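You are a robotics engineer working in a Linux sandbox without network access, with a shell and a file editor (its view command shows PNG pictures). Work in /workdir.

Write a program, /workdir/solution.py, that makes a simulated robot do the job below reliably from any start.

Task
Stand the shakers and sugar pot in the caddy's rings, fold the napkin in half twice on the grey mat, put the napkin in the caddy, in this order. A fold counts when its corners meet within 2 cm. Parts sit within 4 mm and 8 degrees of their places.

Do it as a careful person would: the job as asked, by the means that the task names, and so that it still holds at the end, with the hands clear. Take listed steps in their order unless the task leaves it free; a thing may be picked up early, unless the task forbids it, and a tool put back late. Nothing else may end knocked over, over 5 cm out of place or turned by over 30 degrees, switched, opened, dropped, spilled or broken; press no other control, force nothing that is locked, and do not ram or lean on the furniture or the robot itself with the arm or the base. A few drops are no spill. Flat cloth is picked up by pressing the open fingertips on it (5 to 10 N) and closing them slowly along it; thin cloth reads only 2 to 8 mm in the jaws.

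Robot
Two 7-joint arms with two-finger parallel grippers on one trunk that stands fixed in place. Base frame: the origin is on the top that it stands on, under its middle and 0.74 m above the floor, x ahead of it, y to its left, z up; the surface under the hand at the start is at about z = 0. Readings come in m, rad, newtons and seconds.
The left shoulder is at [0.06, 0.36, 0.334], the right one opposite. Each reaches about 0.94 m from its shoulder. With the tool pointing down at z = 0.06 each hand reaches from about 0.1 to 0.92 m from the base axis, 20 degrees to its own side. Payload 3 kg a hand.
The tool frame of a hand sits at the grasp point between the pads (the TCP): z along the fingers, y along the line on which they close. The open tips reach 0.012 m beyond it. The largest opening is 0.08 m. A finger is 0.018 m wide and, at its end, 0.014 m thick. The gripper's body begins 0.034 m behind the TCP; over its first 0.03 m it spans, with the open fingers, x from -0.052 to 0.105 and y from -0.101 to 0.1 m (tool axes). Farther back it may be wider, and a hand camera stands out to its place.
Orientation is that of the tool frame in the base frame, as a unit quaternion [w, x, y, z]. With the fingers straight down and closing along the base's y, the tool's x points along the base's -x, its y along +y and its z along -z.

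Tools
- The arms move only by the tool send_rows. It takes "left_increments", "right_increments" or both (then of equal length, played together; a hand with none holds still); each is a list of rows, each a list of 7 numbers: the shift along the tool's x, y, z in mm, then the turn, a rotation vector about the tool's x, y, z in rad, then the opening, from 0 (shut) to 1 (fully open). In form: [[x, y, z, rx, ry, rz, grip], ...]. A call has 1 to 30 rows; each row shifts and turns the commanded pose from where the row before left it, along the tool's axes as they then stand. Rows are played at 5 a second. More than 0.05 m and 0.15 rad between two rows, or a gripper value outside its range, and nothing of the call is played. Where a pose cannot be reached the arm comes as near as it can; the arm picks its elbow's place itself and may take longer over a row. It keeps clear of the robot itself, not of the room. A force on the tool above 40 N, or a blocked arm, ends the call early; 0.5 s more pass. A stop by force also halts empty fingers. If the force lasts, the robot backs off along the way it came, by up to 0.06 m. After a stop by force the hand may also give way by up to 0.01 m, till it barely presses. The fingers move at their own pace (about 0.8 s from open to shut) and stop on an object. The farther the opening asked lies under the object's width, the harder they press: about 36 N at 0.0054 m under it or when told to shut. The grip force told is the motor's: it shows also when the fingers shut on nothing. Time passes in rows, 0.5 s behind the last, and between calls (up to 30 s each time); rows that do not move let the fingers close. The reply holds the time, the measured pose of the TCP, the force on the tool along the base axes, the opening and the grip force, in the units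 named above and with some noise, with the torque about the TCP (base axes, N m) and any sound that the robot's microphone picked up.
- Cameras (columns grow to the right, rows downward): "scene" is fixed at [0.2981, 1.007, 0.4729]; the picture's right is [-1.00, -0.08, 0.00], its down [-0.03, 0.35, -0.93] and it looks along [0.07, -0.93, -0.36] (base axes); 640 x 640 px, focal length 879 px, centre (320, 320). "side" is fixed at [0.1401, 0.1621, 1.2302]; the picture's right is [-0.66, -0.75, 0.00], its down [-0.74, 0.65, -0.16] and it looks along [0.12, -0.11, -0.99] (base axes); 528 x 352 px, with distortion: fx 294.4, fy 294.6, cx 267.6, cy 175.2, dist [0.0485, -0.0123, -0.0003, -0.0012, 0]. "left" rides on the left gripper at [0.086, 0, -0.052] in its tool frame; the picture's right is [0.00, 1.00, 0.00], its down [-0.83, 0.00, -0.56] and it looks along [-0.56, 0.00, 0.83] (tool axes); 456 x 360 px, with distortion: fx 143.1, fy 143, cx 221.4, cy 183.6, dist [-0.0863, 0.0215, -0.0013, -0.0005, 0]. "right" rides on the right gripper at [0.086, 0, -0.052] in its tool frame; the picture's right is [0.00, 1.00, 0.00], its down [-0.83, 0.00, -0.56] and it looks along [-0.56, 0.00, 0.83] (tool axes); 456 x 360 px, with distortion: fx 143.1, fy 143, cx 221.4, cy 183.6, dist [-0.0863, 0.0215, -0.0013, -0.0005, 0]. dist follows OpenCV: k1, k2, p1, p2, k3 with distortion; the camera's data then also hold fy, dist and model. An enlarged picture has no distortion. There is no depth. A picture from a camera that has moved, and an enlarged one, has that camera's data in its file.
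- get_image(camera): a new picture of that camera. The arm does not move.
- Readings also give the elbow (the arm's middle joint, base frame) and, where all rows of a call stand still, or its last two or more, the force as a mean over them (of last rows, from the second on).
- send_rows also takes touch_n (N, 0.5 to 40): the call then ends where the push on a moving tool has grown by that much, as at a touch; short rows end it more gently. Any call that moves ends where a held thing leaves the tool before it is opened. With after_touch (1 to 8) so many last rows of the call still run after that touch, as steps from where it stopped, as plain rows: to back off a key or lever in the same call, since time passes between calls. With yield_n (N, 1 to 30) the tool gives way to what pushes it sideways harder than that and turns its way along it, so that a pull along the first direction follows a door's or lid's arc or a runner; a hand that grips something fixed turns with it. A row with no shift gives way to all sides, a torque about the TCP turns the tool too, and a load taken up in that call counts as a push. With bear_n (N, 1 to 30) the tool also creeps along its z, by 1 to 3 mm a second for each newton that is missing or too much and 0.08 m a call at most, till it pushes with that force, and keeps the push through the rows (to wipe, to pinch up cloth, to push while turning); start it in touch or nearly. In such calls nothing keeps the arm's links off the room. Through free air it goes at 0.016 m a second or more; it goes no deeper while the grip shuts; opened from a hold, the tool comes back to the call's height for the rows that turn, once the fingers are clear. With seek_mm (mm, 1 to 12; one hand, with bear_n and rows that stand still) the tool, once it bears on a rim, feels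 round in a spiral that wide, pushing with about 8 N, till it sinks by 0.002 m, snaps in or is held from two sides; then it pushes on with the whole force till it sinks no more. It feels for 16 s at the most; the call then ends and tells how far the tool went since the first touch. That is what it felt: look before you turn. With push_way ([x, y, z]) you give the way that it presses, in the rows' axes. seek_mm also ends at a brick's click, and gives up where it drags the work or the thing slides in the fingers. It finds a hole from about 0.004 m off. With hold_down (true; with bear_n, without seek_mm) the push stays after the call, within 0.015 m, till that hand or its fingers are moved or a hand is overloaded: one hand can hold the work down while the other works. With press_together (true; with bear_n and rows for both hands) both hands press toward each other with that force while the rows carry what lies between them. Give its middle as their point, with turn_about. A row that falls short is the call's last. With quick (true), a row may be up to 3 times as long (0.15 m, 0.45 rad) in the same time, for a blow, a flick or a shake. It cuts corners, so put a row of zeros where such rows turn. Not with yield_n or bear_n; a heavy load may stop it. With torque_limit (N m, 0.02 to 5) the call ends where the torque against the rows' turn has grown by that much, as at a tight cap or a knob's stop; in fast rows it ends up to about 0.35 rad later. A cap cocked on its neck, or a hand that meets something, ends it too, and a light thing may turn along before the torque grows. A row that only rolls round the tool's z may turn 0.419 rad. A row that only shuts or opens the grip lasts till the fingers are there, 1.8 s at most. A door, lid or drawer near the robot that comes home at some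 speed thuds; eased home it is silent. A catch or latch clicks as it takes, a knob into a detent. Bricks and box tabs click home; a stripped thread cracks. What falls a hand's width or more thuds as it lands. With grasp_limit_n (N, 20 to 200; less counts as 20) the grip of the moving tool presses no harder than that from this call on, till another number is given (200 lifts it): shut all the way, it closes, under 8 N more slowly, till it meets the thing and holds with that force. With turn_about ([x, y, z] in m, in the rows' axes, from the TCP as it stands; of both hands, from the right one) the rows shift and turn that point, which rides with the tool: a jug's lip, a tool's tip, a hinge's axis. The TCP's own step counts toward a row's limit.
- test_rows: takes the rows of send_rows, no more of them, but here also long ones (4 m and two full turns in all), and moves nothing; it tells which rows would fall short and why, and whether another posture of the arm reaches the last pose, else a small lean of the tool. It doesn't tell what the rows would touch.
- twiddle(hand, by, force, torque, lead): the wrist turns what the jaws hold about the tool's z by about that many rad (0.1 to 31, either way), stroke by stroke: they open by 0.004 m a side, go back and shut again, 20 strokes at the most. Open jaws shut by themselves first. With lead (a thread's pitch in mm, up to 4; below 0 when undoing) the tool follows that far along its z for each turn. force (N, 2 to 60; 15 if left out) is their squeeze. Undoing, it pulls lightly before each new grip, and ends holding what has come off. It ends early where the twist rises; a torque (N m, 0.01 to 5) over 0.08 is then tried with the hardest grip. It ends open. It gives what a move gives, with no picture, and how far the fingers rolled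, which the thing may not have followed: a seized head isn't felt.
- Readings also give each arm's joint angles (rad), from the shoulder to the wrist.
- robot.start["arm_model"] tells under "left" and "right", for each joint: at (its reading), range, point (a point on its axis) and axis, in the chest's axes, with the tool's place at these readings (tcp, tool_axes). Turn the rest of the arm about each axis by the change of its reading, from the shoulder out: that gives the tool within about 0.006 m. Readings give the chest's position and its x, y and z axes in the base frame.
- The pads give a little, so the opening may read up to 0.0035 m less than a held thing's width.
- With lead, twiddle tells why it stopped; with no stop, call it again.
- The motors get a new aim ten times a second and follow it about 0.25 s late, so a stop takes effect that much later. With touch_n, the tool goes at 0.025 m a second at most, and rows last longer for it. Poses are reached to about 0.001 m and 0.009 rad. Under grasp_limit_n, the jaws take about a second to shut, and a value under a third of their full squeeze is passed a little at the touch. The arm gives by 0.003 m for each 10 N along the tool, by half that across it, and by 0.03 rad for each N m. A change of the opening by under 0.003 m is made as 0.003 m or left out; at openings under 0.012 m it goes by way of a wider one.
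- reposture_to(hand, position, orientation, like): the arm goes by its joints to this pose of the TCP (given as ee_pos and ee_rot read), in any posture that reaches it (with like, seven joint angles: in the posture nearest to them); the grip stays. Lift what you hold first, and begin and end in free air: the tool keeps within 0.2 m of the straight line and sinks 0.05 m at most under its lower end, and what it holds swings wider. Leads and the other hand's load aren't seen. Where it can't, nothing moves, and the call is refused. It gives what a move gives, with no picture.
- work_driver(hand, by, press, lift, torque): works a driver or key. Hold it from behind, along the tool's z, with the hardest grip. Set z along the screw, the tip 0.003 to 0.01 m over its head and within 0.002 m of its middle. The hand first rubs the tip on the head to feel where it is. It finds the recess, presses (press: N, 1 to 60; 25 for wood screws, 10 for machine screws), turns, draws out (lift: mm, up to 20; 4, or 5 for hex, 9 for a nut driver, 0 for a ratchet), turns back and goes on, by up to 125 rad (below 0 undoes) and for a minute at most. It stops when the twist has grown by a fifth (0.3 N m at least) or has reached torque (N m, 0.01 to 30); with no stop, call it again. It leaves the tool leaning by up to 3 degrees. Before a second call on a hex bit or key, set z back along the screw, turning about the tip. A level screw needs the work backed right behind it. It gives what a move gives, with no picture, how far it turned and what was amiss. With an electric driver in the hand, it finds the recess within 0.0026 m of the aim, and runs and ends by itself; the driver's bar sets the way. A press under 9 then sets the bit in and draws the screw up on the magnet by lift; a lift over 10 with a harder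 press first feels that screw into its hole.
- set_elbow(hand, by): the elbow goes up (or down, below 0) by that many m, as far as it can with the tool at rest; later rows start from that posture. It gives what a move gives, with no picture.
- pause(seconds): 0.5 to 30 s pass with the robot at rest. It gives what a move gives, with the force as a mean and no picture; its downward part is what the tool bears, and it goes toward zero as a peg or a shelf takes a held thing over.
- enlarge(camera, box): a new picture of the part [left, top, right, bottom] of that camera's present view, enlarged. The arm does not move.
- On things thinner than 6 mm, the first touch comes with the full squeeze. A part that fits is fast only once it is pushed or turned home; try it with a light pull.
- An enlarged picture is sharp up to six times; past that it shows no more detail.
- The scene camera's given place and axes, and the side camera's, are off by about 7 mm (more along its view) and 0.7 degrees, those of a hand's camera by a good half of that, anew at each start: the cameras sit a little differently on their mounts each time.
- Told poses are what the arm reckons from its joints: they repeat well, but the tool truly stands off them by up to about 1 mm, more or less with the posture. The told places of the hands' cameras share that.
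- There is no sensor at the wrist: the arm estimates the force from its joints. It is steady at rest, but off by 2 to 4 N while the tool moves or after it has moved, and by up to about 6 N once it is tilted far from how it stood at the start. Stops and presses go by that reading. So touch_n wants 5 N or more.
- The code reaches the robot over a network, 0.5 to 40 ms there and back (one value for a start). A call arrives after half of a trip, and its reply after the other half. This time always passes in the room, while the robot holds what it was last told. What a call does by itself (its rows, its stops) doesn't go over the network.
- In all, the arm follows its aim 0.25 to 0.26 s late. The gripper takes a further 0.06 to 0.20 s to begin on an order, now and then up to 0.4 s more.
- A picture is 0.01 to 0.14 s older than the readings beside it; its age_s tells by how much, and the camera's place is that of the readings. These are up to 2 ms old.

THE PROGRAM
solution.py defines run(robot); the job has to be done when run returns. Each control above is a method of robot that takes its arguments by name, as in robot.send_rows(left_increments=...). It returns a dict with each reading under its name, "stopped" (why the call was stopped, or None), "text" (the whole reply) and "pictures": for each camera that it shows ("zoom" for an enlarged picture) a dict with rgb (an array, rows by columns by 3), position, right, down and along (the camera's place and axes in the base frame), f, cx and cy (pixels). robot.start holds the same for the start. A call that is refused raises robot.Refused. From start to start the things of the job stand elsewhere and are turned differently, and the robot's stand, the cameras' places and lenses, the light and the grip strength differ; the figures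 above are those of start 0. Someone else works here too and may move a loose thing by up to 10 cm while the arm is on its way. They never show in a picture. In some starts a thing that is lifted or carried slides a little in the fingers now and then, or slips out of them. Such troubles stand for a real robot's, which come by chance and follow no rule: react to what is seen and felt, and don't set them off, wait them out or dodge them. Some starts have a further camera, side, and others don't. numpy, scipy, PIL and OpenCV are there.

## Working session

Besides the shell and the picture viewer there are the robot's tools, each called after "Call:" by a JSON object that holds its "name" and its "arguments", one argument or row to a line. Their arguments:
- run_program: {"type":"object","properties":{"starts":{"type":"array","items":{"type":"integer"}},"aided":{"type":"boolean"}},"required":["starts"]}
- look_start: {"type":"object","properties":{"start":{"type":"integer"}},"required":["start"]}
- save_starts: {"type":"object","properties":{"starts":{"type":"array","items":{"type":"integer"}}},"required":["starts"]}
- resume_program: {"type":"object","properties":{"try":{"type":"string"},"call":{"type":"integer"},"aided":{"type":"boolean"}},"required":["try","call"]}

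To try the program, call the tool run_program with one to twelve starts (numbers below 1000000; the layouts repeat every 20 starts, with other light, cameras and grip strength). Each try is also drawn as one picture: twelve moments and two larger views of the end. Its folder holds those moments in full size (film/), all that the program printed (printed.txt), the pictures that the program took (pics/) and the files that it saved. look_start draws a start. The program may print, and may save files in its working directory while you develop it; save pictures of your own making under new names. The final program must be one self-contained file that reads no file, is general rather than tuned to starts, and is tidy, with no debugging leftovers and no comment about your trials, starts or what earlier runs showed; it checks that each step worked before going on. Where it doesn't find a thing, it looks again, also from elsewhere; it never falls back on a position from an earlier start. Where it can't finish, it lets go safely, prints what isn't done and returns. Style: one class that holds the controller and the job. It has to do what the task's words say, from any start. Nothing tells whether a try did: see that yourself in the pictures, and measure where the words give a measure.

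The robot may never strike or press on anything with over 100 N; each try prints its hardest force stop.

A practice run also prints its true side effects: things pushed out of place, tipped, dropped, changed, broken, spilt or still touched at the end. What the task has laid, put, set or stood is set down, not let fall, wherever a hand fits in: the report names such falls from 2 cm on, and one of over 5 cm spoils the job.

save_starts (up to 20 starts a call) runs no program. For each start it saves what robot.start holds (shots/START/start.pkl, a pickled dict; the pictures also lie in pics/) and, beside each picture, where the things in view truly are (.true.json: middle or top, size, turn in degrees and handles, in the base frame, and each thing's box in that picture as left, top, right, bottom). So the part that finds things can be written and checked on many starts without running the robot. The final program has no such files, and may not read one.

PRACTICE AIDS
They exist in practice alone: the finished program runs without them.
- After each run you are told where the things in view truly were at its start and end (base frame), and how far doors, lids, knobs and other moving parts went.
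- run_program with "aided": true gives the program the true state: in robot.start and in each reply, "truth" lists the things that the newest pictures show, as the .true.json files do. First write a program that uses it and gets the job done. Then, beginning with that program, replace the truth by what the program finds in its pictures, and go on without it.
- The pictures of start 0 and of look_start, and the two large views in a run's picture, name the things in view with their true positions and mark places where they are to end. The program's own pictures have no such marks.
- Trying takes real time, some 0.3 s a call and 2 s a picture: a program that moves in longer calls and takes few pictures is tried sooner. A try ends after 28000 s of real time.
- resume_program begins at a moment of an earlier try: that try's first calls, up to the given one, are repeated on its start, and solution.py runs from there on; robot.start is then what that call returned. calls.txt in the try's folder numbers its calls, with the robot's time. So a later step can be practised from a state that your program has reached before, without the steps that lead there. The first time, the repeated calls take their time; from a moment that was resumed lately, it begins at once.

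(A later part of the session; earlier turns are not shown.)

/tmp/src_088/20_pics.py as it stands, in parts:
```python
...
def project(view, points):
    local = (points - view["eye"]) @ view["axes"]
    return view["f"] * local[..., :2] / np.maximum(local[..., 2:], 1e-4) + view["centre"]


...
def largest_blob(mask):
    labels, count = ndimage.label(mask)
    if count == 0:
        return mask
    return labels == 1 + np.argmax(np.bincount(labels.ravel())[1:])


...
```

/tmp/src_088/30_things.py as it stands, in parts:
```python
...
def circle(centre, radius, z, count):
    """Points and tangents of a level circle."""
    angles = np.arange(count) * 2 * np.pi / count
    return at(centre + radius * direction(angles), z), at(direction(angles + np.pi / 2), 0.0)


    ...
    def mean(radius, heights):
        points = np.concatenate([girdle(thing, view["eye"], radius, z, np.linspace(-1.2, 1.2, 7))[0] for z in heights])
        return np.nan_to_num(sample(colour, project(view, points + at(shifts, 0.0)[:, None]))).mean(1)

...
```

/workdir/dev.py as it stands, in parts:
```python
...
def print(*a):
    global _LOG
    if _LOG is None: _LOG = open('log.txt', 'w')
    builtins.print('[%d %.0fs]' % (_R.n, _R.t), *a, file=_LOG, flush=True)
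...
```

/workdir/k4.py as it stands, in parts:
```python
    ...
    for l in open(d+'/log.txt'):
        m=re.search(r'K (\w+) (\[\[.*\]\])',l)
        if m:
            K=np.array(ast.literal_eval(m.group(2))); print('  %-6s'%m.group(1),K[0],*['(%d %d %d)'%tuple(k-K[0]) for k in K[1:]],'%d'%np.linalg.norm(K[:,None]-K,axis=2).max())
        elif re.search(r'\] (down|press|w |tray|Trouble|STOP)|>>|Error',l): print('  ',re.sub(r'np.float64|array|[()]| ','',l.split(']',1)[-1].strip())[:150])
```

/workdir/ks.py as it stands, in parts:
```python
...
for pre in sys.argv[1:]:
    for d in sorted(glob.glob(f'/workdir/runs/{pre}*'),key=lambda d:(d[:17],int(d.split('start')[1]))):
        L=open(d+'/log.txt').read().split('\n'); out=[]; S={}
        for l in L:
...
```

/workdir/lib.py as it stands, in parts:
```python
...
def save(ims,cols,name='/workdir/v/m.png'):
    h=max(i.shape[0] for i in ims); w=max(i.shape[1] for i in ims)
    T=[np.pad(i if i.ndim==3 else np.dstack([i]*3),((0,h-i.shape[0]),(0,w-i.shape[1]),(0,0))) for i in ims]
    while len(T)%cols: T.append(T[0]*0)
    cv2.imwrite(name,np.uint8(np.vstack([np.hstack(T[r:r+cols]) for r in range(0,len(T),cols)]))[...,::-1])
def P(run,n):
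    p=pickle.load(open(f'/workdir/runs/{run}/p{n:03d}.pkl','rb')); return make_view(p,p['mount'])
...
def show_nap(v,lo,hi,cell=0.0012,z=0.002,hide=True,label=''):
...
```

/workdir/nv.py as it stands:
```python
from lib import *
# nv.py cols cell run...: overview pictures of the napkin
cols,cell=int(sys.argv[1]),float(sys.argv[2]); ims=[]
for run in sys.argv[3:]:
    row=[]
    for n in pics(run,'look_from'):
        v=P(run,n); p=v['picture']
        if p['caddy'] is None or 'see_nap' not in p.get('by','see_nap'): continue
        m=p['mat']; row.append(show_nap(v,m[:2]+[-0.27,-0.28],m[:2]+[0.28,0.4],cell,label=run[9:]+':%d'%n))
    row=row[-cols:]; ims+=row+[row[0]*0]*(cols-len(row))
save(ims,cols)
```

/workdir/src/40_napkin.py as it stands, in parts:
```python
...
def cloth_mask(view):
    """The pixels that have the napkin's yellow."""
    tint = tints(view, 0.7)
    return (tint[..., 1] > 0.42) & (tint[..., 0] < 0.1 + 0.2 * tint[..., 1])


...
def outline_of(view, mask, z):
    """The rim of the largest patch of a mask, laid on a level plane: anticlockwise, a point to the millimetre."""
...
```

Call:
{"name": "run_program", "arguments": {
  "starts": [1,2,3,5,7,9,13,16],
  "aided": true
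}}

```text
start 1: the program ran to its end; ended at 301 s after 155 calls; force stops 0; side effects: none; picture: runs/089_start1/film.png
truly, at the start (base frame, m): shaker middle [0.232, 0.28, 0.037], turned 112.0 degrees; shaker middle [0.421, 0.312, 0.037], turned 122.0 degrees; sugar pot middle [0.34, 0.346, 0.037], turned 117.0 degrees; napkin middle [0.276, 0.108, 0.014], its own corners [[0.219, 0.187, 0.001], [0.19, 0.031, 0.001], [0.351, 0.022, 0.001], [0.353, 0.205, 0.001]], 30% lying open; grey mat top [0.4, -0.285, 0.0], turned 90.0 degrees; caddy top [0.575, 0.125, 0.005], turned 90.0 degrees; caddy middle [0.544, 0.125, 0.013], turned 90.0 degrees
truly, at the end (base frame, m): shaker middle [0.232, 0.28, 0.037], turned 112.0 degrees; shaker middle [0.421, 0.312, 0.037], turned 122.0 degrees; sugar pot middle [0.34, 0.346, 0.037], turned 117.0 degrees; napkin middle [0.445, -0.269, 0.003], its own corners [[0.229, -0.368, 0.009], [0.355, -0.066, 0.001], [0.608, -0.155, 0.001], [0.464, -0.431, 0.001]], 83% lying open; grey mat top [0.4, -0.285, 0.0], turned 90.0 degrees; caddy top [0.575, 0.125, 0.005], turned 90.0 degrees; folded purple t-shirt middle [0.541, -0.694, 0.052], turned -90.0 degrees; folded purple t-shirt middle [0.547, -0.7, 0.031], turned -89.0 degrees; folded purple t-shirt middle [0.55, -0.696, 0.01], turned -91.0 degrees; pink t-shirt middle [0.287, -0.716, 0.033], its own corners (two of the hem, then the upper outer ends) [[0.271, -0.763, 0.001], [0.274, -0.698, 0.001], [0.27, -0.63, 0.001], [0.326, -0.78, 0.001]], the middle of its top edge [0.284, -0.672, 0.04], 18% lying open
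EXC RuntimeError: the napkin isn't folded and in the caddy

start 2: the program ran to its end; ended at 215 s after 121 calls; force stops 0; side effects: none; picture: runs/089_start2/film.png
truly, at the start (base frame, m): shaker middle [0.093, 0.122, 0.037], turned 121.0 degrees; shaker middle [0.362, 0.236, 0.037], turned 91.0 degrees; sugar pot middle [0.284, 0.255, 0.037], turned 125.0 degrees; napkin middle [0.276, 0.108, 0.014], its own corners [[0.219, 0.187, 0.001], [0.19, 0.031, 0.001], [0.351, 0.022, 0.001], [0.353, 0.205, 0.001]], 30% lying open; grey mat top [0.4, -0.285, 0.0], turned 90.0 degrees; caddy top [0.575, 0.125, 0.005], turned 90.0 degrees; caddy middle [0.544, 0.125, 0.013], turned 90.0 degrees
truly, at the end (base frame, m): shaker middle [0.093, 0.122, 0.037], turned 121.0 degrees; shaker middle [0.362, 0.236, 0.037], turned 91.0 degrees; sugar pot middle [0.284, 0.255, 0.037], turned 125.0 degrees; napkin middle [0.599, 0.123, 0.014], its own corners [[0.535, 0.023, 0.006], [0.521, 0.061, 0.007], [0.529, 0.052, 0.013], [0.545, 0.038, 0.009]], 22% lying open; grey mat top [0.4, -0.285, 0.0], turned 90.0 degrees; caddy top [0.575, 0.125, 0.005], turned 90.0 degrees; caddy middle [0.544, 0.125, 0.013], turned 90.0 degrees

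start 3: the program ran to its end; ended at 220 s after 122 calls; force stops 0; side effects: none; picture: runs/089_start3/film.png
truly, at the start (base frame, m): shaker middle [0.132, 0.166, 0.037], turned 78.0 degrees; shaker middle [0.346, 0.255, 0.037], turned 122.0 degrees; sugar pot middle [0.369, 0.358, 0.037], turned 122.0 degrees; napkin middle [0.276, 0.108, 0.014], its own corners [[0.219, 0.187, 0.001], [0.19, 0.031, 0.001], [0.351, 0.022, 0.001], [0.353, 0.205, 0.001]], 30% lying open; grey mat top [0.4, -0.285, 0.0], turned 90.0 degrees; caddy top [0.575, 0.125, 0.005], turned 90.0 degrees; caddy middle [0.544, 0.125, 0.013], turned 90.0 degrees
truly, at the end (base frame, m): shaker middle [0.132, 0.166, 0.037], turned 78.0 degrees; shaker middle [0.346, 0.255, 0.037], turned 122.0 degrees; sugar pot middle [0.369, 0.358, 0.037], turned 122.0 degrees; napkin middle [0.6, 0.123, 0.016], its own corners [[0.562, 0.089, 0.019], [0.538, 0.055, 0.007], [0.521, 0.049, 0.008], [0.549, 0.032, 0.014]], 20% lying open; grey mat top [0.4, -0.285, 0.0], turned 90.0 degrees; caddy top [0.575, 0.125, 0.005], turned 90.0 degrees; caddy middle [0.544, 0.125, 0.013], turned 90.0 degrees

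start 5: the program ran to its end; ended at 195 s after 116 calls; force stops 0; side effects: spring napkin is still touched; picture: runs/089_start5/film.png
truly, at the start (base frame, m): shaker middle [0.239, 0.242, 0.037], turned 112.0 degrees; shaker middle [0.349, 0.246, 0.037], turned 105.0 degrees; sugar pot middle [0.331, 0.344, 0.037], turned 70.0 degrees; napkin middle [0.276, 0.108, 0.014], its own corners [[0.219, 0.187, 0.001], [0.19, 0.031, 0.001], [0.351, 0.022, 0.001], [0.353, 0.205, 0.001]], 30% lying open; grey mat top [0.4, -0.285, 0.0], turned 90.0 degrees; caddy top [0.575, 0.125, 0.005], turned 90.0 degrees; caddy middle [0.544, 0.125, 0.013], turned 90.0 degrees
truly, at the end (base frame, m): shaker middle [0.239, 0.242, 0.037], turned 112.0 degrees; shaker middle [0.349, 0.246, 0.037], turned 105.0 degrees; sugar pot middle [0.331, 0.344, 0.037], turned 70.0 degrees; napkin middle [0.486, -0.177, 0.004], its own corners [[0.401, -0.263, 0.009], [0.407, -0.258, 0.011], [0.408, -0.238, 0.003], [0.427, -0.253, 0.011]], 26% lying open; grey mat top [0.4, -0.285, 0.0], turned 90.0 degrees; caddy top [0.575, 0.125, 0.005], turned 90.0 degrees; caddy middle [0.544, 0.125, 0.013], turned 90.0 degrees
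EXC RuntimeError: the napkin isn't in the fingers

start 7: the program ran to its end; ended at 195 s after 108 calls; force stops 0; side effects: spring napkin is still touched; picture: runs/089_start7/film.png
truly, at the start (base frame, m): shaker middle [0.125, 0.198, 0.037], turned 65.0 degrees; shaker middle [0.417, 0.291, 0.037], turned 123.0 degrees; sugar pot middle [0.284, 0.267, 0.037], turned 100.0 degrees; napkin middle [0.276, 0.108, 0.014], its own corners [[0.219, 0.187, 0.001], [0.19, 0.031, 0.001], [0.351, 0.022, 0.001], [0.353, 0.205, 0.001]], 30% lying open; grey mat top [0.4, -0.285, 0.0], turned 90.0 degrees; caddy top [0.575, 0.125, 0.005], turned 90.0 degrees; caddy middle [0.544, 0.125, 0.013], turned 90.0 degrees
truly, at the end (base frame, m): shaker middle [0.125, 0.198, 0.037], turned 65.0 degrees; shaker middle [0.417, 0.291, 0.037], turned 123.0 degrees; sugar pot middle [0.284, 0.267, 0.037], turned 100.0 degrees; napkin middle [0.469, -0.183, 0.008], its own corners [[0.388, -0.26, 0.002], [0.391, -0.255, 0.003], [0.388, -0.264, 0.005], [0.416, -0.268, 0.007]], 23% lying open; grey mat top [0.4, -0.285, 0.0], turned 90.0 degrees; caddy top [0.575, 0.125, 0.005], turned 90.0 degrees; caddy middle [0.544, 0.125, 0.013], turned 90.0 degrees
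EXC RuntimeError: an arm fell short of its aim

start 9: the program ran to its end; ended at 163 s after 90 calls; force stops 0; side effects: spring napkin is still touched; picture: runs/089_start9/film.png
truly, at the start (base frame, m): shaker middle [0.17, 0.244, 0.037], turned 77.0 degrees; shaker middle [0.234, 0.257, 0.037], turned 87.0 degrees; sugar pot middle [0.266, 0.326, 0.037], turned 115.0 degrees; napkin middle [0.276, 0.108, 0.014], its own corners [[0.219, 0.187, 0.001], [0.19, 0.031, 0.001], [0.351, 0.022, 0.001], [0.353, 0.205, 0.001]], 30% lying open; grey mat top [0.4, -0.285, 0.0], turned 90.0 degrees; caddy top [0.575, 0.125, 0.005], turned 90.0 degrees; caddy middle [0.544, 0.125, 0.013], turned 90.0 degrees
truly, at the end (base frame, m): shaker middle [0.17, 0.244, 0.037], turned 77.0 degrees; shaker middle [0.234, 0.257, 0.037], turned 87.0 degrees; sugar pot middle [0.266, 0.326, 0.037], turned 115.0 degrees; napkin middle [0.53, -0.153, 0.033], its own corners [[0.413, -0.236, 0.008], [0.427, -0.23, 0.013], [0.537, -0.243, 0.12], [0.535, -0.228, 0.116]], 30% lying open; grey mat top [0.4, -0.285, 0.0], turned 90.0 degrees; caddy top [0.575, 0.125, 0.005], turned 90.0 degrees; caddy middle [0.544, 0.125, 0.013], turned 90.0 degrees
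EXC RuntimeError: the near end of the napkin doesn't lie well

start 13: the program ran to its end; ended at 249 s after 140 calls; force stops 0; side effects: none; picture: runs/089_start13/film.png
truly, at the start (base frame, m): shaker middle [0.132, 0.218, 0.037], turned 95.0 degrees; shaker middle [0.311, 0.205, 0.037], turned 75.0 degrees; sugar pot middle [0.24, 0.234, 0.037], turned 127.0 degrees; napkin middle [0.226, 0.058, 0.014], its own corners [[0.169, 0.137, 0.001], [0.14, -0.019, 0.001], [0.301, -0.028, 0.001], [0.303, 0.155, 0.001]], 30% lying open; grey mat top [0.35, -0.335, 0.0], turned 90.0 degrees; caddy top [0.525, 0.075, 0.005], turned 90.0 degrees; caddy middle [0.494, 0.075, 0.013], turned 90.0 degrees
truly, at the end (base frame, m): shaker middle [0.132, 0.218, 0.037], turned 95.0 degrees; shaker middle [0.311, 0.205, 0.037], turned 75.0 degrees; sugar pot middle [0.24, 0.234, 0.037], turned 127.0 degrees; napkin middle [0.365, -0.427, 0.007], its own corners [[0.179, -0.363, 0.012], [0.372, -0.511, 0.006], [0.429, -0.487, 0.009], [0.333, -0.52, 0.009]], 39% lying open; grey mat top [0.35, -0.335, 0.0], turned 90.0 degrees; caddy top [0.525, 0.075, 0.005], turned 90.0 degrees; folded purple t-shirt middle [0.491, -0.744, 0.052], turned -90.0 degrees; folded purple t-shirt middle [0.497, -0.75, 0.031], turned -89.0 degrees; folded purple t-shirt middle [0.5, -0.746, 0.01], turned -91.0 degrees; pink t-shirt middle [0.237, -0.766, 0.033], its own corners (two of the hem, then the upper outer ends) [[0.221, -0.813, 0.001], [0.224, -0.748, 0.001], [0.22, -0.68, 0.001], [0.276, -0.83, 0.001]], the middle of its top edge [0.234, -0.722, 0.04], 18% lying open
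EXC RuntimeError: the napkin isn't folded and in the caddy

start 16: the program ran to its end; ended at 191 s after 113 calls; force stops 0; side effects: spring napkin is still touched; picture: runs/089_start16/film.png
truly, at the start (base frame, m): shaker middle [0.283, 0.231, 0.037], turned 97.0 degrees; shaker middle [0.336, 0.282, 0.037], turned 86.0 degrees; sugar pot middle [0.38, 0.358, 0.037], turned 58.0 degrees; napkin middle [0.276, 0.108, 0.014], its own corners [[0.219, 0.187, 0.001], [0.19, 0.031, 0.001], [0.351, 0.022, 0.001], [0.353, 0.205, 0.001]], 30% lying open; grey mat top [0.4, -0.285, 0.0], turned 90.0 degrees; caddy top [0.575, 0.125, 0.005], turned 90.0 degrees; caddy middle [0.544, 0.125, 0.013], turned 90.0 degrees
truly, at the end (base frame, m): shaker middle [0.283, 0.231, 0.037], turned 97.0 degrees; shaker middle [0.336, 0.282, 0.037], turned 86.0 degrees; sugar pot middle [0.38, 0.358, 0.037], turned 58.0 degrees; napkin middle [0.482, -0.14, 0.013], its own corners [[0.374, -0.207, 0.009], [0.406, -0.215, 0.011], [0.423, -0.225, 0.013], [0.493, -0.1, 0.038]], 22% lying open; grey mat top [0.4, -0.285, 0.0], turned 90.0 degrees; caddy top [0.575, 0.125, 0.005], turned 90.0 degrees; caddy middle [0.544, 0.125, 0.013], turned 90.0 degrees
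EXC RuntimeError: an arm fell short of its aim
```

```bash
cd /workdir; python3 ks.py 089; cat > k5.py <<'EOF'
# k5.py run [from-tag]: compact trace from the last clean pinch on
import sys,glob,re,ast,numpy as np
pre=sys.argv[1]; first=sys.argv[2] if len(sys.argv)>2 else 'KEEP'; last=sys.argv[3] if len(sys.argv)>3 else 'zzz'
for d in sorted(glob.glob(f'/workdir/runs/{pre}')):
    print(d[14:]); on=False
    for l in open(d+'/log.txt'):
        on=on or first in l
        if not on: continue
        m=re.search(r'K (\w+) (\[\[.*\]\])',l)
        if m:
            K=np.array(ast.literal_eval(m.group(2))); print(' %-5s'%m.group(1),*['(%d %d %d)'%tuple(k) for k in K])
        elif re.search(r'\] (aim|press|w |tray|Trouble|STOP)|>>|Error',l):
            t=re.sub(r'np.float64|array|[()\[\]]','',l.split(']',1)[-1].strip()); t=re.sub(r'-?0\.\d{4,}|-?\d\.\d+e-\d+',lambda m:'%.1f'%(float(m.group())*1000),t); print('   ',re.sub(r' +',' ',t).replace('.,',',').replace('. ',' ')[:130])
        if last in l: break
EOF
python3 k5.py 089_start2; python3 k5.py 089_start5
```

```text
089_start1   n8 
089_start2   n3 (  4  28  7) (  2 -10  4) |(  1  28  2)( 11  19  8)(  1  22  4) 28/28 |(-14  38  1)( 10  15  3)( -6  29  7) 40/40 
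089_start3   n3 (  9  13  4) (  0  -7  6) |(  6   9  1)( 11   4 17)(-11  11  1) 23/28 |(-24 -34-12)(-13 -57 -5)(-41 -40-11) 58/58 [107 188s]  an arm fell short of its aim [108 189s]  an arm fell short of its aim
089_start5   n3 (  5   5  3) (  2  -1  6) |(  7   5  2)(  7  24 -6)( 26   9  3) 27/27 [109 186s]  an arm fell short of its aim [110 187s]  an arm fell short of its aim [111 188s]  an arm fell short of its aim
089_start7   n3 (  4   7  4) (  3   0  7) |(  4   5  1)( -1  -5  3)( 15  -2 13) 16/19 [108 195s]  an arm fell short of its aim
089_start9   n3 ( 15   6  5) ( -2 -13  1) [90 163s]  the near end of the napkin doesn't lie well
089_start13  n8 [115 209s]  an arm fell short of its aim
089_start16  n3 ( 14   9  2) ( 19  20  7) |( 13   6 -1)(107 135  6)( 22   5  4) 172/172 [108 188s]  an arm fell short of its aim [109 188s]  an arm fell short of its aim [110 189s]  an arm fell short of its aim
089_start2
    aim left 3.0 2.5
    aim right 0.0 2.0
 aimed (276 -396 1) (269 -62 1) (597 -50 3) (598 -380 13)
    w aim 267 -61 597 -50.
    press 13.1, 5.9, 0.347, 13.7, 7.1, 0.588
    w pinch 2.2, 1.9
 held  (276 -396 1) (284 -87 24) (603 -77 28) (601 -377 13)
    w span 290.4 0.003 -0.4, -0.3, 0.9, -0.1, -1.7, -0.7
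    w free left 262 -255 243, -249, 0.76
    w free right 597 -254 570, -246, 0.68
 mid   (244 -251 1) (273 -124 125) (584 -122 127) (569 -242 13)
    w lay 3.0 -10.5
 low   (243 -252 1) (260 -211 28) (570 -208 31) (570 -242 13)
    w at 246 -252 567 -236.
 laid  (243 -263 1) (261 -224 18) (571 -208 18) (568 -240 13)
 free  (243 -263 1) (252 -231 13) (566 -232 6) (569 -241 12)
    w pin 15.7, 0.9, 0.602, 15.4, 2.5, 0.45
 seen1 (242 -260 1) (246 -232 8) (567 -228 7) (569 -238 11)
    aim left 4.5 -1.0
    aim right -0.5 -4.5
 aimed (242 -260 1) (246 -232 8) (567 -228 7) (569 -238 11)
    w aim 580 -76 570 -234.
    press 14.8, 3.6, 0.415, 15.2, 7.1, 0.463
    w pinch 2.4, 0.003
 held  (244 -259 1) (248 -230 8) (543 -221 17) (551 -230 21)
    w free left 403 -87 414, -73, 0.62
    w free right 398 -264 420, -253, 0.52
 mid   (415 -252 1) (420 -224 8) (542 -222 120) (548 -231 124)
    w lay 13.5 7.5
 low   (414 -252 1) (419 -223 8) (471 -243 24) (478 -252 28)
    w lay -1.0 2.0
 low   (412 -251 1) (418 -223 8) (464 -243 24) (471 -252 28)
    w at 418 -94 411 -252.
 laid  (406 -251 1) (412 -224 6) (453 -243 16) (460 -251 20)
 free  (405 -251 1) (411 -223 6) (425 -240 18) (428 -246 19)
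    w pin 18.7, -0.4, 0.244, 18.8, 0.7, 0.286
 seen2 (409 -251 1) (410 -223 3) (410 -229 5) (420 -232 9)
    tray 489.3 -157.5 21.4 168.9 179.1 374.7 248.0
    aim left 5.5 -0.5
    aim right 4.5 4.5
 aimed (409 -251 1) (410 -223 3) (410 -229 5) (420 -232 9)
    w aim 575 -71 575 -240.
    press 17.4, 2.0, 0.386, 17.2, 5.1, 0.384
    w pinch 4.6, 4.3
 held  (406 -248 1) (398 -213 1) (403 -219 7) (417 -227 7)
 air   (494 26 53) (486 60 47) (484 50 58) (484 41 78)
 laid  (535 23 6) (526 59 7) (533 51 13) (549 39 8)
 seen2 (535 23 6) (521 61 7) (529 52 13) (545 38 9)
    tray 592.8 0.117 -58.3 143.3 187.3 99.6 207.7
089_start5
    aim left 2.0 1.0
    aim right 2.5 3.0
 aimed (268 -375 10) (284 -46 1) (611 -50 1) (604 -380 11)
    w aim 284 -46 611 -51.
    press 13.6, 5.6, 0.293, 13.1, 4.2, 0.625
    w pinch 2.2, 2.2
 held  (268 -376 10) (283 -74 12) (611 -79 15) (604 -378 11)
    >> swing stopped in row 1 left hand: the force on the tool changed by as much as was asked; the commanded pose now lies on the row
    w span 305.2 0.7 2.2, -0.4, -0.4, -2.6, -2.2, -0.5
    w free left 263 -255 254, -252, 0.87
    w free right 598 -255 587, -241, 0.78
 mid   (252 -247 10) (253 -125 112) (592 -125 118) (586 -237 11)
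    w lay 0.0 -8.0
 low   (251 -249 10) (253 -216 15) (588 -202 20) (586 -238 11)
    w at 254 -252 586 -233.
 laid  (251 -253 10) (254 -225 6) (587 -205 10) (582 -247 11)
 free  (251 -253 10) (256 -236 15) (584 -238 22) (582 -250 11)
    w pin 15.6, 3.7, 0.569, 15.3, -0.1, 0.466
 seen1 (250 -251 10) (255 -246 13) (586 -250 14) (584 -249 8)
    aim left -5.0 -10.0
    aim right -5.0 -6.5
 aimed (250 -251 10) (255 -246 13) (586 -250 14) (584 -249 8)
    w aim 600 -97 590 -248.
    press 15.5, 6.0, 0.475, 15.3, 5.0, 0.307
    w pinch 7.4, 2.2
 held  (252 -247 10) (258 -241 13) (568 -232 30) (553 -238 28)
    w free left 408 -99 404, -96, 0.56
    w free right 396 -263 407, -248, 0.52
 mid   (401 -258 10) (407 -252 13) (538 -224 132) (526 -237 123)
    w lay 15.5 1.5
 low   (401 -259 9) (407 -253 13) (455 -231 37) (443 -245 21)
    w lay -1.5 -0.5
 low   (401 -259 9) (407 -253 13) (454 -231 37) (442 -245 22)
    w at 403 -96 406 -248.
 laid  (400 -259 3) (408 -252 14) (444 -231 28) (431 -243 12)
 free  (400 -259 9) (406 -253 12) (408 -232 8) (426 -244 9)
    w pin 19.4, 1.6, 0.213, 18.5, -0.4, 0.031
 seen2 (402 -260 9) (409 -255 11) (409 -236 3) (428 -251 12)
    tray 491.8 -175.8 -12.7 173.6 171.4 387.1 239.5
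    aim left -6.0 6.5
    aim right 3.5 -5.5
 aimed (402 -260 9) (409 -255 11) (409 -236 3) (428 -251 12)
    w aim 569 -86 582 -255.
    >> attempt right hand out of reach, approached as far as the arm can: row 3 row 3: the arm would meet the other arm; short by 0.00
    Trouble: an arm fell short of its aim
    >> attempt right hand out of reach, approached as far as the arm can: row 1 row 1: the arm would meet the other arm; short by 0.01
    Trouble: an arm fell short of its aim
    >> attempt right hand out of reach, approached as far as the arm can: row 1 row 1: the arm would meet the other arm; short by 0.00
    Trouble: an arm fell short of its aim
    press 15.7, 5.7, 0.365, 22.1, 0.5, 0.361
    w pinch 0.0, 0.0
    >> attempt right hand out of reach, approached as far as the arm can: row 3 row 3: the arm would meet the other arm; short by 0.00
    Trouble: an arm fell short of its aim
    >> attempt right hand out of reach, approached as far as the arm can: row 1 row 1: the arm would meet the other arm; short by 0.01
    Trouble: an arm fell short of its aim
    >> attempt right hand out of reach, approached as far as the arm can: row 1 row 1: the arm would meet the other arm; short by 0.00
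    Trouble: an arm fell short of its aim
    press 15.8, 6.0, 0.367, 0.024, 0.0, 0.372
    w pinch 0.0, 0.0
    Trouble: the napkin isn't in the fingers
    raise RuntimeError"the napkin isn't in the fingers"
    RuntimeError: the napkin isn't in the fingers
```

```bash
cd /workdir; for s in 3 7 9 16; do python3 k5.py 089_start$s KEEP seen1 | grep -v "span\|>>\|press\|w free\|w pin \|aim left\|aim right"; done; cat lib.py | head -60; grep -n "pic\|K seen" runs/089_start2/log.txt | cut -c1-60 | tail -32 | awk '{print $1,$3,$4,$5,$6}' | tr '\n' ';'
```

```text
089_start3
 aimed (273 -373 9) (282 -41 1) (615 -42 4) (604 -371 13)
    w aim 283 -40 615 -43.
    w pinch 2.2, 1.8
 held  (272 -374 9) (282 -68 12) (611 -70 29) (605 -370 13)
 mid   (243 -251 9) (262 -124 111) (579 -124 129) (575 -247 13)
    w lay -1.0 -6.0
 low   (242 -251 9) (252 -216 15) (570 -216 33) (575 -247 13)
    w at 252 -253 573 -248.
 laid  (243 -258 8) (252 -226 5) (570 -219 23) (580 -250 13)
 free  (243 -257 9) (254 -230 19) (578 -246 7) (580 -251 13)
 seen1 (244 -256 9) (253 -243 13) (579 -245 6) (579 -252 12)
089_start7
 aimed (277 -378 10) (286 -44 1) (614 -44 1) (612 -373 13)
    w aim 285 -45 611 -46.
    w pinch 2.1, 2.1
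 held  (277 -378 10) (286 -73 12) (613 -73 15) (613 -372 13)
 mid   (252 -246 10) (253 -124 112) (591 -126 116) (587 -235 13)
    w lay 0.5 -6.5
 low   (251 -248 10) (252 -214 16) (587 -205 18) (587 -235 13)
    w at 252 -252 587 -235.
 laid  (252 -254 10) (254 -224 6) (589 -207 8) (587 -229 12)
 free  (253 -256 10) (255 -236 15) (588 -215 16) (586 -231 12)
 seen1 (252 -253 9) (256 -246 13) (589 -229 17) (586 -229 10)
089_start9
 aimed (272 -380 9) (284 -46 1) (609 -44 2) (609 -374 13)
    w aim 281 -47 608 -45.
    w pinch 1.9, 1.8
 held  (273 -380 9) (288 -75 12) (612 -59 23) (610 -374 13)
 mid   (259 -245 9) (261 -125 113) (591 -114 126) (595 -225 13)
    w lay -1.0 -4.5
 low   (259 -246 9) (268 -210 16) (596 -179 28) (595 -225 13)
    w at 262 -248 593 -225.
 laid  (259 -247 9) (268 -219 5) (597 -186 18) (594 -233 12)
 free  (261 -248 9) (274 -233 15) (591 -249 19) (594 -238 9)
 seen1 (260 -245 8) (275 -239 13) (592 -252 5) (594 -239 4)
089_start16
 aimed (276 -379 11) (285 -47 1) (613 -45 1) (612 -375 13)
    w aim 284 -47 614 -47.
    w pinch 1.9, 1.9
 held  (282 -379 11) (287 -74 11) (618 -74 35) (621 -359 13)
 mid   (259 -242 11) (264 -126 112) (585 -124 137) (596 -221 13)
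    w lay 0.0 -7.0
 low   (259 -243 11) (270 -209 15) (590 -188 39) (596 -221 13)
    w at 270 -246 587 -220.
 laid  (260 -249 11) (271 -218 5) (590 -191 28) (595 -223 13)
 free  (260 -249 11) (272 -230 15) (595 -214 6) (595 -224 12)
 seen1 (258 -246 11) (272 -237 13) (575 -245 2) (594 -225 9)
import glob,pickle,time,sys,json
for f in sorted(glob.glob('/workdir/src/[0-4]*.py')): exec(compile(open(f).read(),f,'exec'))
np.set_printoptions(precision=2,suppress=True,linewidth=200)
M18=pickle.load(open('/workdir/mounts018.pkl','rb'))
def V18(s,n):
    d=f'runs/018_start{s}'; p=pickle.load(open(f'/workdir/{d}/{n}.pkl','rb')); return make_view(p,M18[d][p['hand']])
def top(v,lo,hi,cell,z=0.0): return np.uint8(np.nan_to_num(sample(v['rgb'],project(v,at(floor_grid(lo,hi,cell),z)))))
def save(ims,cols,name='/workdir/v/m.png'):
    h=max(i.shape[0] for i in ims); w=max(i.shape[1] for i in ims)
    T=[np.pad(i if i.ndim==3 else np.dstack([i]*3),((0,h-i.shape[0]),(0,w-i.shape[1]),(0,0))) for i in ims]
    while len(T)%cols: T.append(T[0]*0)
    cv2.imwrite(name,np.uint8(np.vstack([np.hstack(T[r:r+cols]) for r in range(0,len(T),cols)]))[...,::-1])
def P(run,n):
    p=pickle.load(open(f'/workdir/runs/{run}/p{n:03d}.pkl','rb')); return make_view(p,p['mount'])
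def pics(run,tag=''):
    import re
    return [int(re.match(r'\[(\d+)',l).group(1)) for l in open(f'/workdir/runs/{run}/log.txt') if '   pic ' in l and tag in l]
def show_nap(v,lo,hi,cell=0.0012,z=0.002,hide=True,label=''):
    m=cloth_mask(v)
    if hide and v['picture'].get('caddy') is not None: m=hide_caddy(v,m,v['picture']['caddy'])
    o=outline_of(v,m,z); im=top(v,lo,hi,cell,z).copy()
    px=lambda p:(int(round((p[1]-lo[1])/cell)),int(round((p[0]-lo[0])/cell)))
    if o is not None:
        for p in o[::4]: cv2.circle(im,px(p),0,(255,0,0),-1)
        for c in corners_of(o):
            cv2.line(im,px(c.point),px(c.point+0.02*c.inward),(0,0,255),1); cv2.putText(im,'%d'%(100*c.merit),px(c.point-0.012*c.inward+[0.005,-0.01]),0,.4,(0,255,255))
        label+=' %.2f'%(area_of(o)/NAPKIN**2)
    for t in v['picture'].get('truth') or []:
        if t['name']=='napkin':
            for k in t['own_corners']: cv2.circle(im,px(k),2,(255,0,255),-1)
    cv2.putText(im,label,(3,12),0,.45,(255,255,255)); return im
5:[13 pic left look_from_above look;6:[15 pic left look_from_above look;7:[18 pic right look_from_above look;8:[19 pic right locate_caddy look;9:[21 pic right look_from_above look;10:[21 K seen0 [[219, 187,;17:[34 pic right look_from_above look;18:[34 K seen0 [[278, -66,;28:[52 pic right look_from_above look;29:[52 K seen0 [[276, -396,;32:[55 pic left aim look;34:[56 pic right aim look;42:[63 pic left corners_near look;44:[64 pic right corners_near look;47:[66 pic left lay_edge look;48:[67 pic right lay_edge look;55:[77 pic right look_from_above look;56:[77 K seen1 [[242, -260,;59:[79 pic left aim look;61:[80 pic right aim look;68:[86 pic left corners_near look;70:[87 pic right corners_near look;73:[89 pic left lay_edge look;74:[90 pic right lay_edge look;77:[92 pic left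 lay_edge look;78:[93 pic right lay_edge look;85:[104 pic right look_from_above look;86:[104 K seen2 [[409, -251,;90:[106 pic left aim look;92:[107 pic right aim look;101:[121 pic right look_from_above look;102:[121 K seen2 [[535, 23,;
```

```bash
cd /workdir; cat > rv.py <<'EOF'
from lib import *
import re
# rv.py cols size tag[:k] runs... : raw picture logged just before the k-th (default last) line 'K tag'
cols,size=int(sys.argv[1]),int(sys.argv[2]); ims=[]
for run in sorted(sum([glob.glob('/workdir/runs/'+a) for a in sys.argv[4:]],[]),key=lambda d:(d[:17],int(d.split('start')[1]))):
    run=run.split('/')[-1]; L=open(f'/workdir/runs/{run}/log.txt').read().split('\n')
    for spec in sys.argv[3].split(','):
        tag,k,back=(spec.split(':')+['-1','1'][len(spec.split(':'))-1:])
        idx=[i for i,l in enumerate(L) if 'K '+tag in l]
        if not idx: ims.append(np.zeros((9,9,3),np.uint8)); continue
        n=[int(re.match(r'\[(\d+)',l).group(1)) for l in L[:idx[int(k)]] if '   pic ' in l][-int(back)]
        v=P(run,n); im=np.uint8(v['rgb']).copy()
        m=cloth_mask(v); ys,xs=np.nonzero(largest_blob(m))
        for t in v['picture'].get('truth') or []:
            if t['name']=='napkin':
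                for j,p in enumerate(project(v,np.array(t['own_corners']))): cv2.circle(im,tuple(np.int32(np.clip(p,-999,9999))),max(2,im.shape[0]//150),[(255,0,255),(255,0,0),(0,0,255),(0,160,0)][j],-1)
        if len(xs): im=im[max(0,ys.min()-12):ys.max()+12,max(0,xs.min()-12):xs.max()+12]
        s=size/max(im.shape[:2]); im=cv2.resize(im,None,fx=s,fy=s,interpolation=cv2.INTER_AREA)
        cv2.putText(im,run[9:]+':%d'%n,(3,12),0,.45,(255,255,255)); ims.append(im)
save(ims,cols)
EOF
python3 rv.py 6 400 seen1 089_start2 089_start3 089_start5 089_start7 089_start9 089_start16; python3 -c "
import cv2; im=cv2.imread('/workdir/v/m.png'); print(im.shape)"
```

```text
(400, 1458, 3)
```

View /workdir/v/m.png

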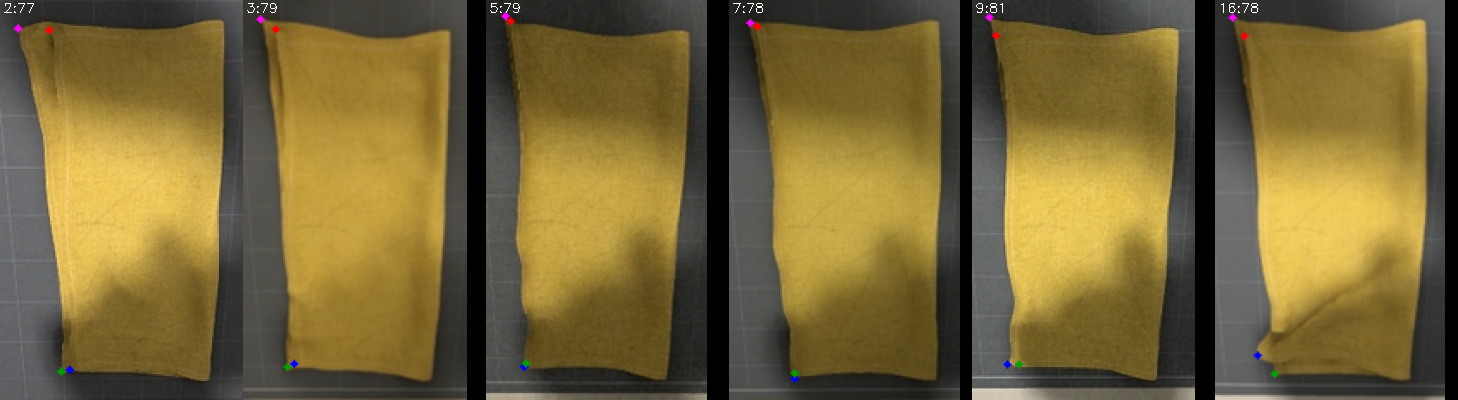

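```bash
cd /workdir; for s in 3 7 16; do python3 k5.py 089_start$s seen2 | head -9 | cut -c1-170; grep -n "set_elbow" runs/089_start$s/calls.txt | cut -c1-80| tr '\n' ';'; echo; done; grep -c . runs/089_start1/log.txt; grep "open\|Trouble\|K seen" runs/089_start1/log.txt | cut -c1-170 | grep -v " K [lf]" | head -20; ls shots | head -30 | tr '\n' ' '
```

```text
089_start3
 seen2 (409 -264 1) (415 -255 2) (398 -253 2) (420 -260 18)
    tray 489.1 -180.3 0.7 179.3 174.5 392.8 258.9
    aim left 3.5 5.5
    aim right 1.5 -3.0
 aimed (409 -264 1) (415 -255 2) (398 -253 2) (420 -260 18)
    w aim 579 -92 579 -265.
    >> attempt right hand out of reach, approached as far as the arm can: row 2 row 2: the arm would meet the other arm; short by 0.00
    Trouble: an arm fell short of its aim
83:83 146.6 s set_elbow;
089_start7
 seen2 (408 -259 1) (412 -254 2) (407 -264 4) (423 -261 14)
    tray 486.6 -178.9 -16.7 179.5 175.4 390.8 258.3
    aim left 7.5 10.0
    aim right 10.5 -0.5
 aimed (408 -259 1) (412 -254 2) (407 -264 4) (423 -261 14)
    w aim 576 -86 584 -267.
    press 16.1, 1.8, 0.391, 16.8, 4.7, 0.325
    w pinch 2.3, 8.6

089_start16
 seen2 (407 -232 10) (420 -226 9) (429 -227 14) (514 -97 16)
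    tray 492.9 -145.4 -17.1 169.1 0.176 356.3 242.9
    aim left 2.0 1.0
    aim right 5.0 -1.5
 aimed (407 -232 10) (420 -226 9) (429 -227 14) (514 -97 16)
    w aim 580 -60 578 -228.
    Trouble: an arm fell short of its aim
    >> attempt left hand out of reach, approached as far as the arm can: row 1 row 1: the arm would meet the other arm; short by 0.014

101
[21 36s] K seen0 [[219, 187, 1], [190, 31, 1], [351, 22, 1], [353, 205, 1]] open 0.3 top 0.043 gaps [159, 183, 135, 161, 211, 238]
[21 36s] open 0.29 [([193, 31], np.float64(0.57)), ([379, 29], np.float64(0.47)), ([375, 140], np.float64(0.26)), ([353, 200], np.float64(0.73)), ([201, 200], np.float64(
[34 60s] K seen0 [[287, -66, 5], [255, -396, 1], [566, -398, 1], [523, -116, 3]] open 0.79 top 0.024 gaps [332, 285, 241, 311, 434, 388]
[34 60s] open 0.78 [([255, -398], np.float64(0.72)), ([541, -433], np.float64(0.22)), ([567, -400], np.float64(0.69)), ([286, -66], np.float64(0.63)), ([526, -123], 0.0)]
[40 72s] K held [[283, -101, 14], [255, -397, 1], [567, -398, 1], [515, -146, 9]] open 0.73 top 0.031 gaps [298, 257, 236, 312, 411, 361]
[55 102s] K seen0 [[315, -386, 11], [363, -51, 2], [617, -92, 6], [569, -394, 19]] open 0.81 top 0.019 gaps [339, 306, 254, 257, 422, 400]
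[55 102s] open 0.8 [([315, -391], np.float64(0.7)), ([570, -407], np.float64(0.42)), ([655, -103], np.float64(0.89)), ([365, -53], np.float64(0.8))]
[70 128s] K seen0 [[297, -374, 11], [538, -160, 2], [484, -425, 4], [543, -440, 16]] open 0.49 top 0.036 gaps [322, 62, 255, 270, 194, 280]
[70 128s] open 0.48 [([295, -377], np.float64(0.54)), ([618, -337], np.float64(0.2)), ([537, -163], np.float64(0.76)), ([434, -195], 0.0), ([560, -437], 0.0)]
[75 138s] K held [[297, -374, 11], [506, -177, 2], [481, -425, 4], [542, -445, 16]] open 0.44 top 0.04 gaps [287, 65, 255, 249, 191, 271]
[89 167s] K seen0 [[286, -228, 1], [378, -353, 7], [499, -286, 3], [574, -299, 1]] open 0.47 top 0.028 gaps [155, 76, 297, 138, 221, 203]
[89 167s] open 0.46 [([284, -411], np.float64(0.34)), ([285, -229], np.float64(0.68)), ([597, -307], 0.0), ([567, -433], 0.0)]
[94 178s] K held [[281, -264, 12], [379, -357, 5], [500, -295, 4], [572, -339, 19]] open 0.41 top 0.029 gaps [135, 86, 301, 136, 221, 194]
[107 205s] K seen0 [[280, -399, 6], [324, -69, 6], [575, -112, 7], [586, -409, 9]] open 0.88 top 0.014 gaps [333, 297, 306, 255, 412, 429]
[107 205s] open 0.89 [([280, -393], np.float64(0.78)), ([603, -415], np.float64(0.15)), ([615, -114], np.float64(0.56)), ([324, -69], np.float64(0.81))]
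[112 217s] K held [[273, -393, 7], [330, -106, 16], [580, -141, 26], [582, -406, 9]] open 0.8 top 0.03 gaps [293, 266, 309, 253, 398, 392]
[125 243s] K seen0 [[265, -57, 6], [294, -378, 12], [565, -373, 4], [577, -70, 3]] open 0.88 top 0.017 gaps [322, 303, 312, 271, 436, 418]
[125 243s] open 0.88 [([292, -384], np.float64(0.77)), ([594, -377], np.float64(0.56)), ([599, -77], np.float64(0.25)), ([569, -49], np.float64(0.17)), ([264, -64], np.fl
[130 254s] K held [[266, -98, 13], [294, -378, 12], [566, -370, 4], [560, -94, 24]] open 0.84 top 0.031 gaps [281, 277, 294, 272, 405, 389]
[143 280s] K seen0 [[282, -388, 9], [320, -77, 1], [647, -83, 11], [592, -395, 15]] open 0.94 top 0.015 gaps [313, 317, 310, 327, 476, 419]
0 1 10 11 12 13 14 15 16 17 18 19 2 3 4 5 6 7 8 9 
```

```bash
cd /workdir; python3 nv.py 8 0.003 089_start1 089_start13; grep "Trouble\|>>" runs/089_start13/log.txt | cut -c1-220 | tail -4
```

```text
[42 80s]    >> swing stopped in row 1 (right hand): the force on the tool changed by as much as was asked; the commanded pose now lies on the row's line, as far along as the tool got
[43 81s]    >> swing stopped in row 1 (left hand): the force on the tool changed by as much as was asked; the commanded pose now lies on the row's line, as far along as the tool got
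[115 209s]    >> attempt right hand out of reach, approached as far as the arm can: row 5 (row 5: joint 1, 7 at its end (1 is at the shoulder); short by 0.007 m and 0.017 rad)
[115 209s] Trouble: an arm fell short of its aim
```

View /workdir/v/m.png

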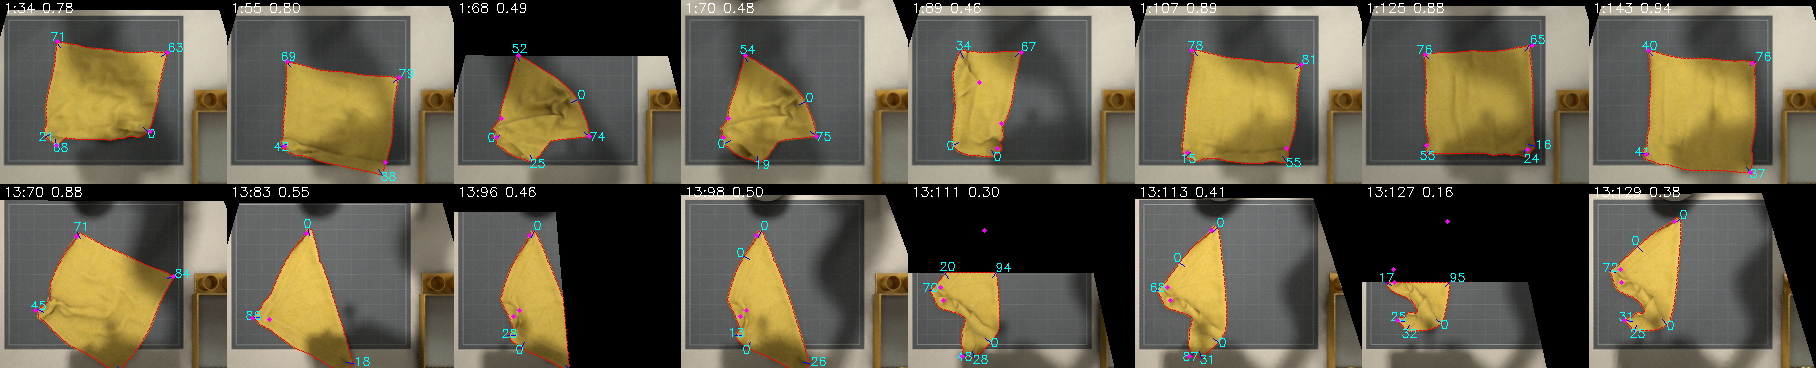

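```bash
cd /workdir; cat > nv2.py <<'EOF'
from lib import *
import re
# nv2.py cols cell k runs: k-th napkin overview of each run
cols,cell,ks=int(sys.argv[1]),float(sys.argv[2]),[int(k) for k in sys.argv[3].split(',')]; ims=[]
for run in sorted(sum([glob.glob('/workdir/runs/'+a) for a in sys.argv[4:]],[]),key=lambda d:(d[:17],int(d.split('start')[1]))):
    run=run.split('/')[-1]; N=[int(re.match(r'\[(\d+)',l).group(1)) for l in open(f'/workdir/runs/{run}/log.txt') if 'K seen' in l]
    for k in ks:
        if k>=len(N): continue
        v=P(run,N[k]); m=v['picture']['mat']; c=outline_of(v,cloth_mask(v),0).mean(0); h=0.24 if k else 0.15
        ims.append(show_nap(v,c-h,c+h,cell*h/0.24,label=run[1:3]+'_'+run[9:]+':%d'%N[k]))
save(ims,cols)
EOF
python3 nv2.py 1 0.001 0 089_start1; cp v/m.png v/a.png; python3 nv2.py 8 0.0025 1 069_start* 089_start*; python3 -c "
import cv2,numpy as np
a=cv2.imread('/workdir/v/a.png'); b=cv2.imread('/workdir/v/m.png'); a=cv2.resize(a,(b.shape[0],b.shape[0])); cv2.imwrite('/workdir/v/m.png',np.hstack([a,b]))"
```

```text
(no output)
```

View /workdir/v/m.png

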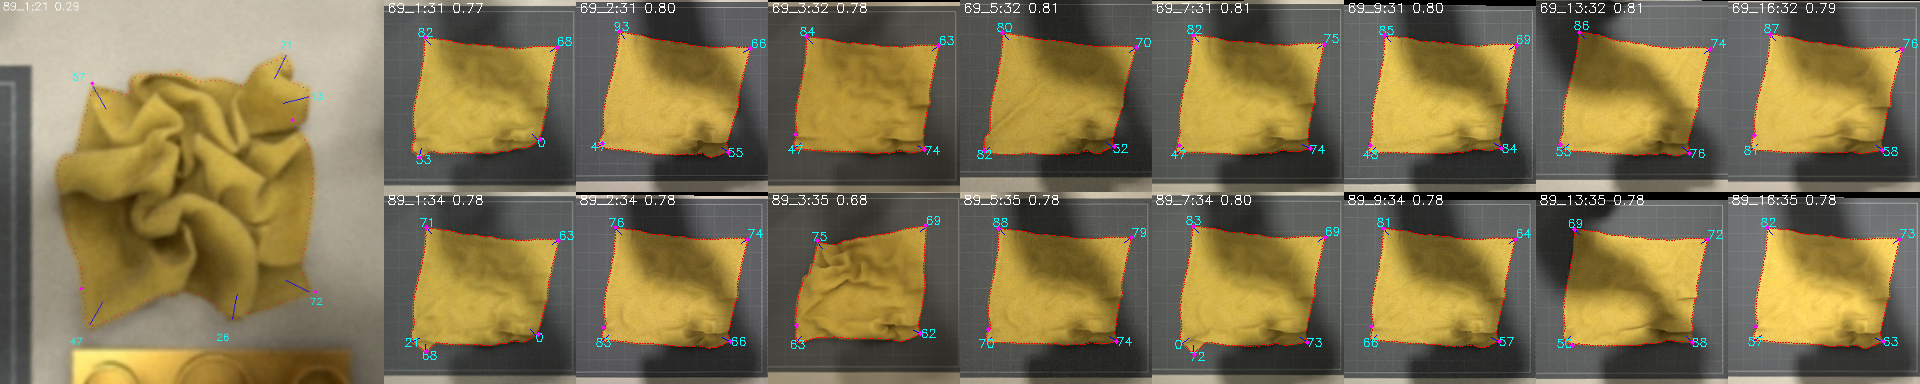

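```bash
cd /workdir; cat > t.py <<'EOF'
from lib import *
import re
ims=[]
for s in (1,2,3,5,7,9,13,16):
    run='089_start%d'%s; L=open(f'runs/{run}/log.txt').read().split('\n')
    n=[int(re.match(r'\[(\d+)',l).group(1)) for l in L if 'K seen' in l][1]
    v=P(run,n); K=np.array([t for t in v['picture']['truth'] if t['name']=='napkin'][0]['own_corners']); c=K[np.argmax(K[:,0]+K[:,1]),:2]
    ims.append(show_nap(v,c-0.1,c+0.04,0.0006,label=str(s)))
    print(s,[l.split(']',1)[1].strip()[:95] for l in L if 'w span' in l or 'w pinch' in l][1:3],[l.split(']',1)[1][9:85] for l in L if 'K seen' in l][2])
save(ims,8)
EOF
python3 t.py | sed 's/array//g; s/  */ /g'
```

```text
1 ['w pinch [0.0022, 0.0023]', 'w span [ 0.2257 -0.0004] [[5.0, -1.1, 0.3], [-3.4, -0.9, -0.6]]'] [[315, -386, 11], [363, -51, 2], [617, -92, 6], [569, -394, 19]] open 0.81 t
2 ['w pinch [0.0022, 0.0024]', 'w span [0.3024 0.0018] [[1.0, -0.2, 0.3], [-3.8, -2.3, 0.4]]'] [[276, -396, 1], [269, -62, 1], [597, -50, 3], [598, -380, 13]] open 0.96 to
3 ['w pinch [0.0022, 0.0024]', 'w span [0.294 0.0001] [[1.3, 2.1, -0.8], [-0.7, -0.2, -0.7]]'] [[273, -373, 9], [282, -41, 1], [615, -42, 4], [604, -371, 13]] open 0.98 to
5 ['w pinch [0.0022, 0.0023]', 'w span [0.311 0.0013] [[3.2, 1.2, 0.3], [-3.5, -0.3, -1.2]]'] [[268, -375, 10], [284, -46, 1], [611, -50, 1], [604, -380, 11]] open 0.96 t
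7 ['w pinch [0.0018, 0.0021]', 'w span [0.3094 0.0001] [[1.1, 1.2, 1.0], [-0.4, -0.6, -1.4]]'] [[277, -378, 10], [286, -44, 1], [614, -44, 1], [612, -373, 13]] open 0.97 t
9 ['w pinch [0.0022, 0.0021]', 'w span [ 0.3093 -0.0002] [[3.7, 2.0, 0.3], [-3.3, -1.0, -0.2]]'] [[272, -380, 9], [284, -46, 1], [609, -44, 2], [609, -374, 13]] open 0.96 to
13 ['w pinch [0.0024, 0.002]', 'w span [0.2931 0.0014] [[2.9, 0.3, -0.5], [-2.3, -3.2, 1.3]]'] [[302, -409, 11], [286, -95, 1], [609, -99, 12], [607, -411, 15]] open 0.95 
16 ['w pinch [0.0021, 0.0022]', 'w span [0.3116 0.001 ] [[1.4, 3.3, 1.4], [-4.2, -0.4, 0.6]]'] [[276, -379, 11], [285, -47, 1], [613, -45, 1], [612, -375, 13]] open 0.97 t
```

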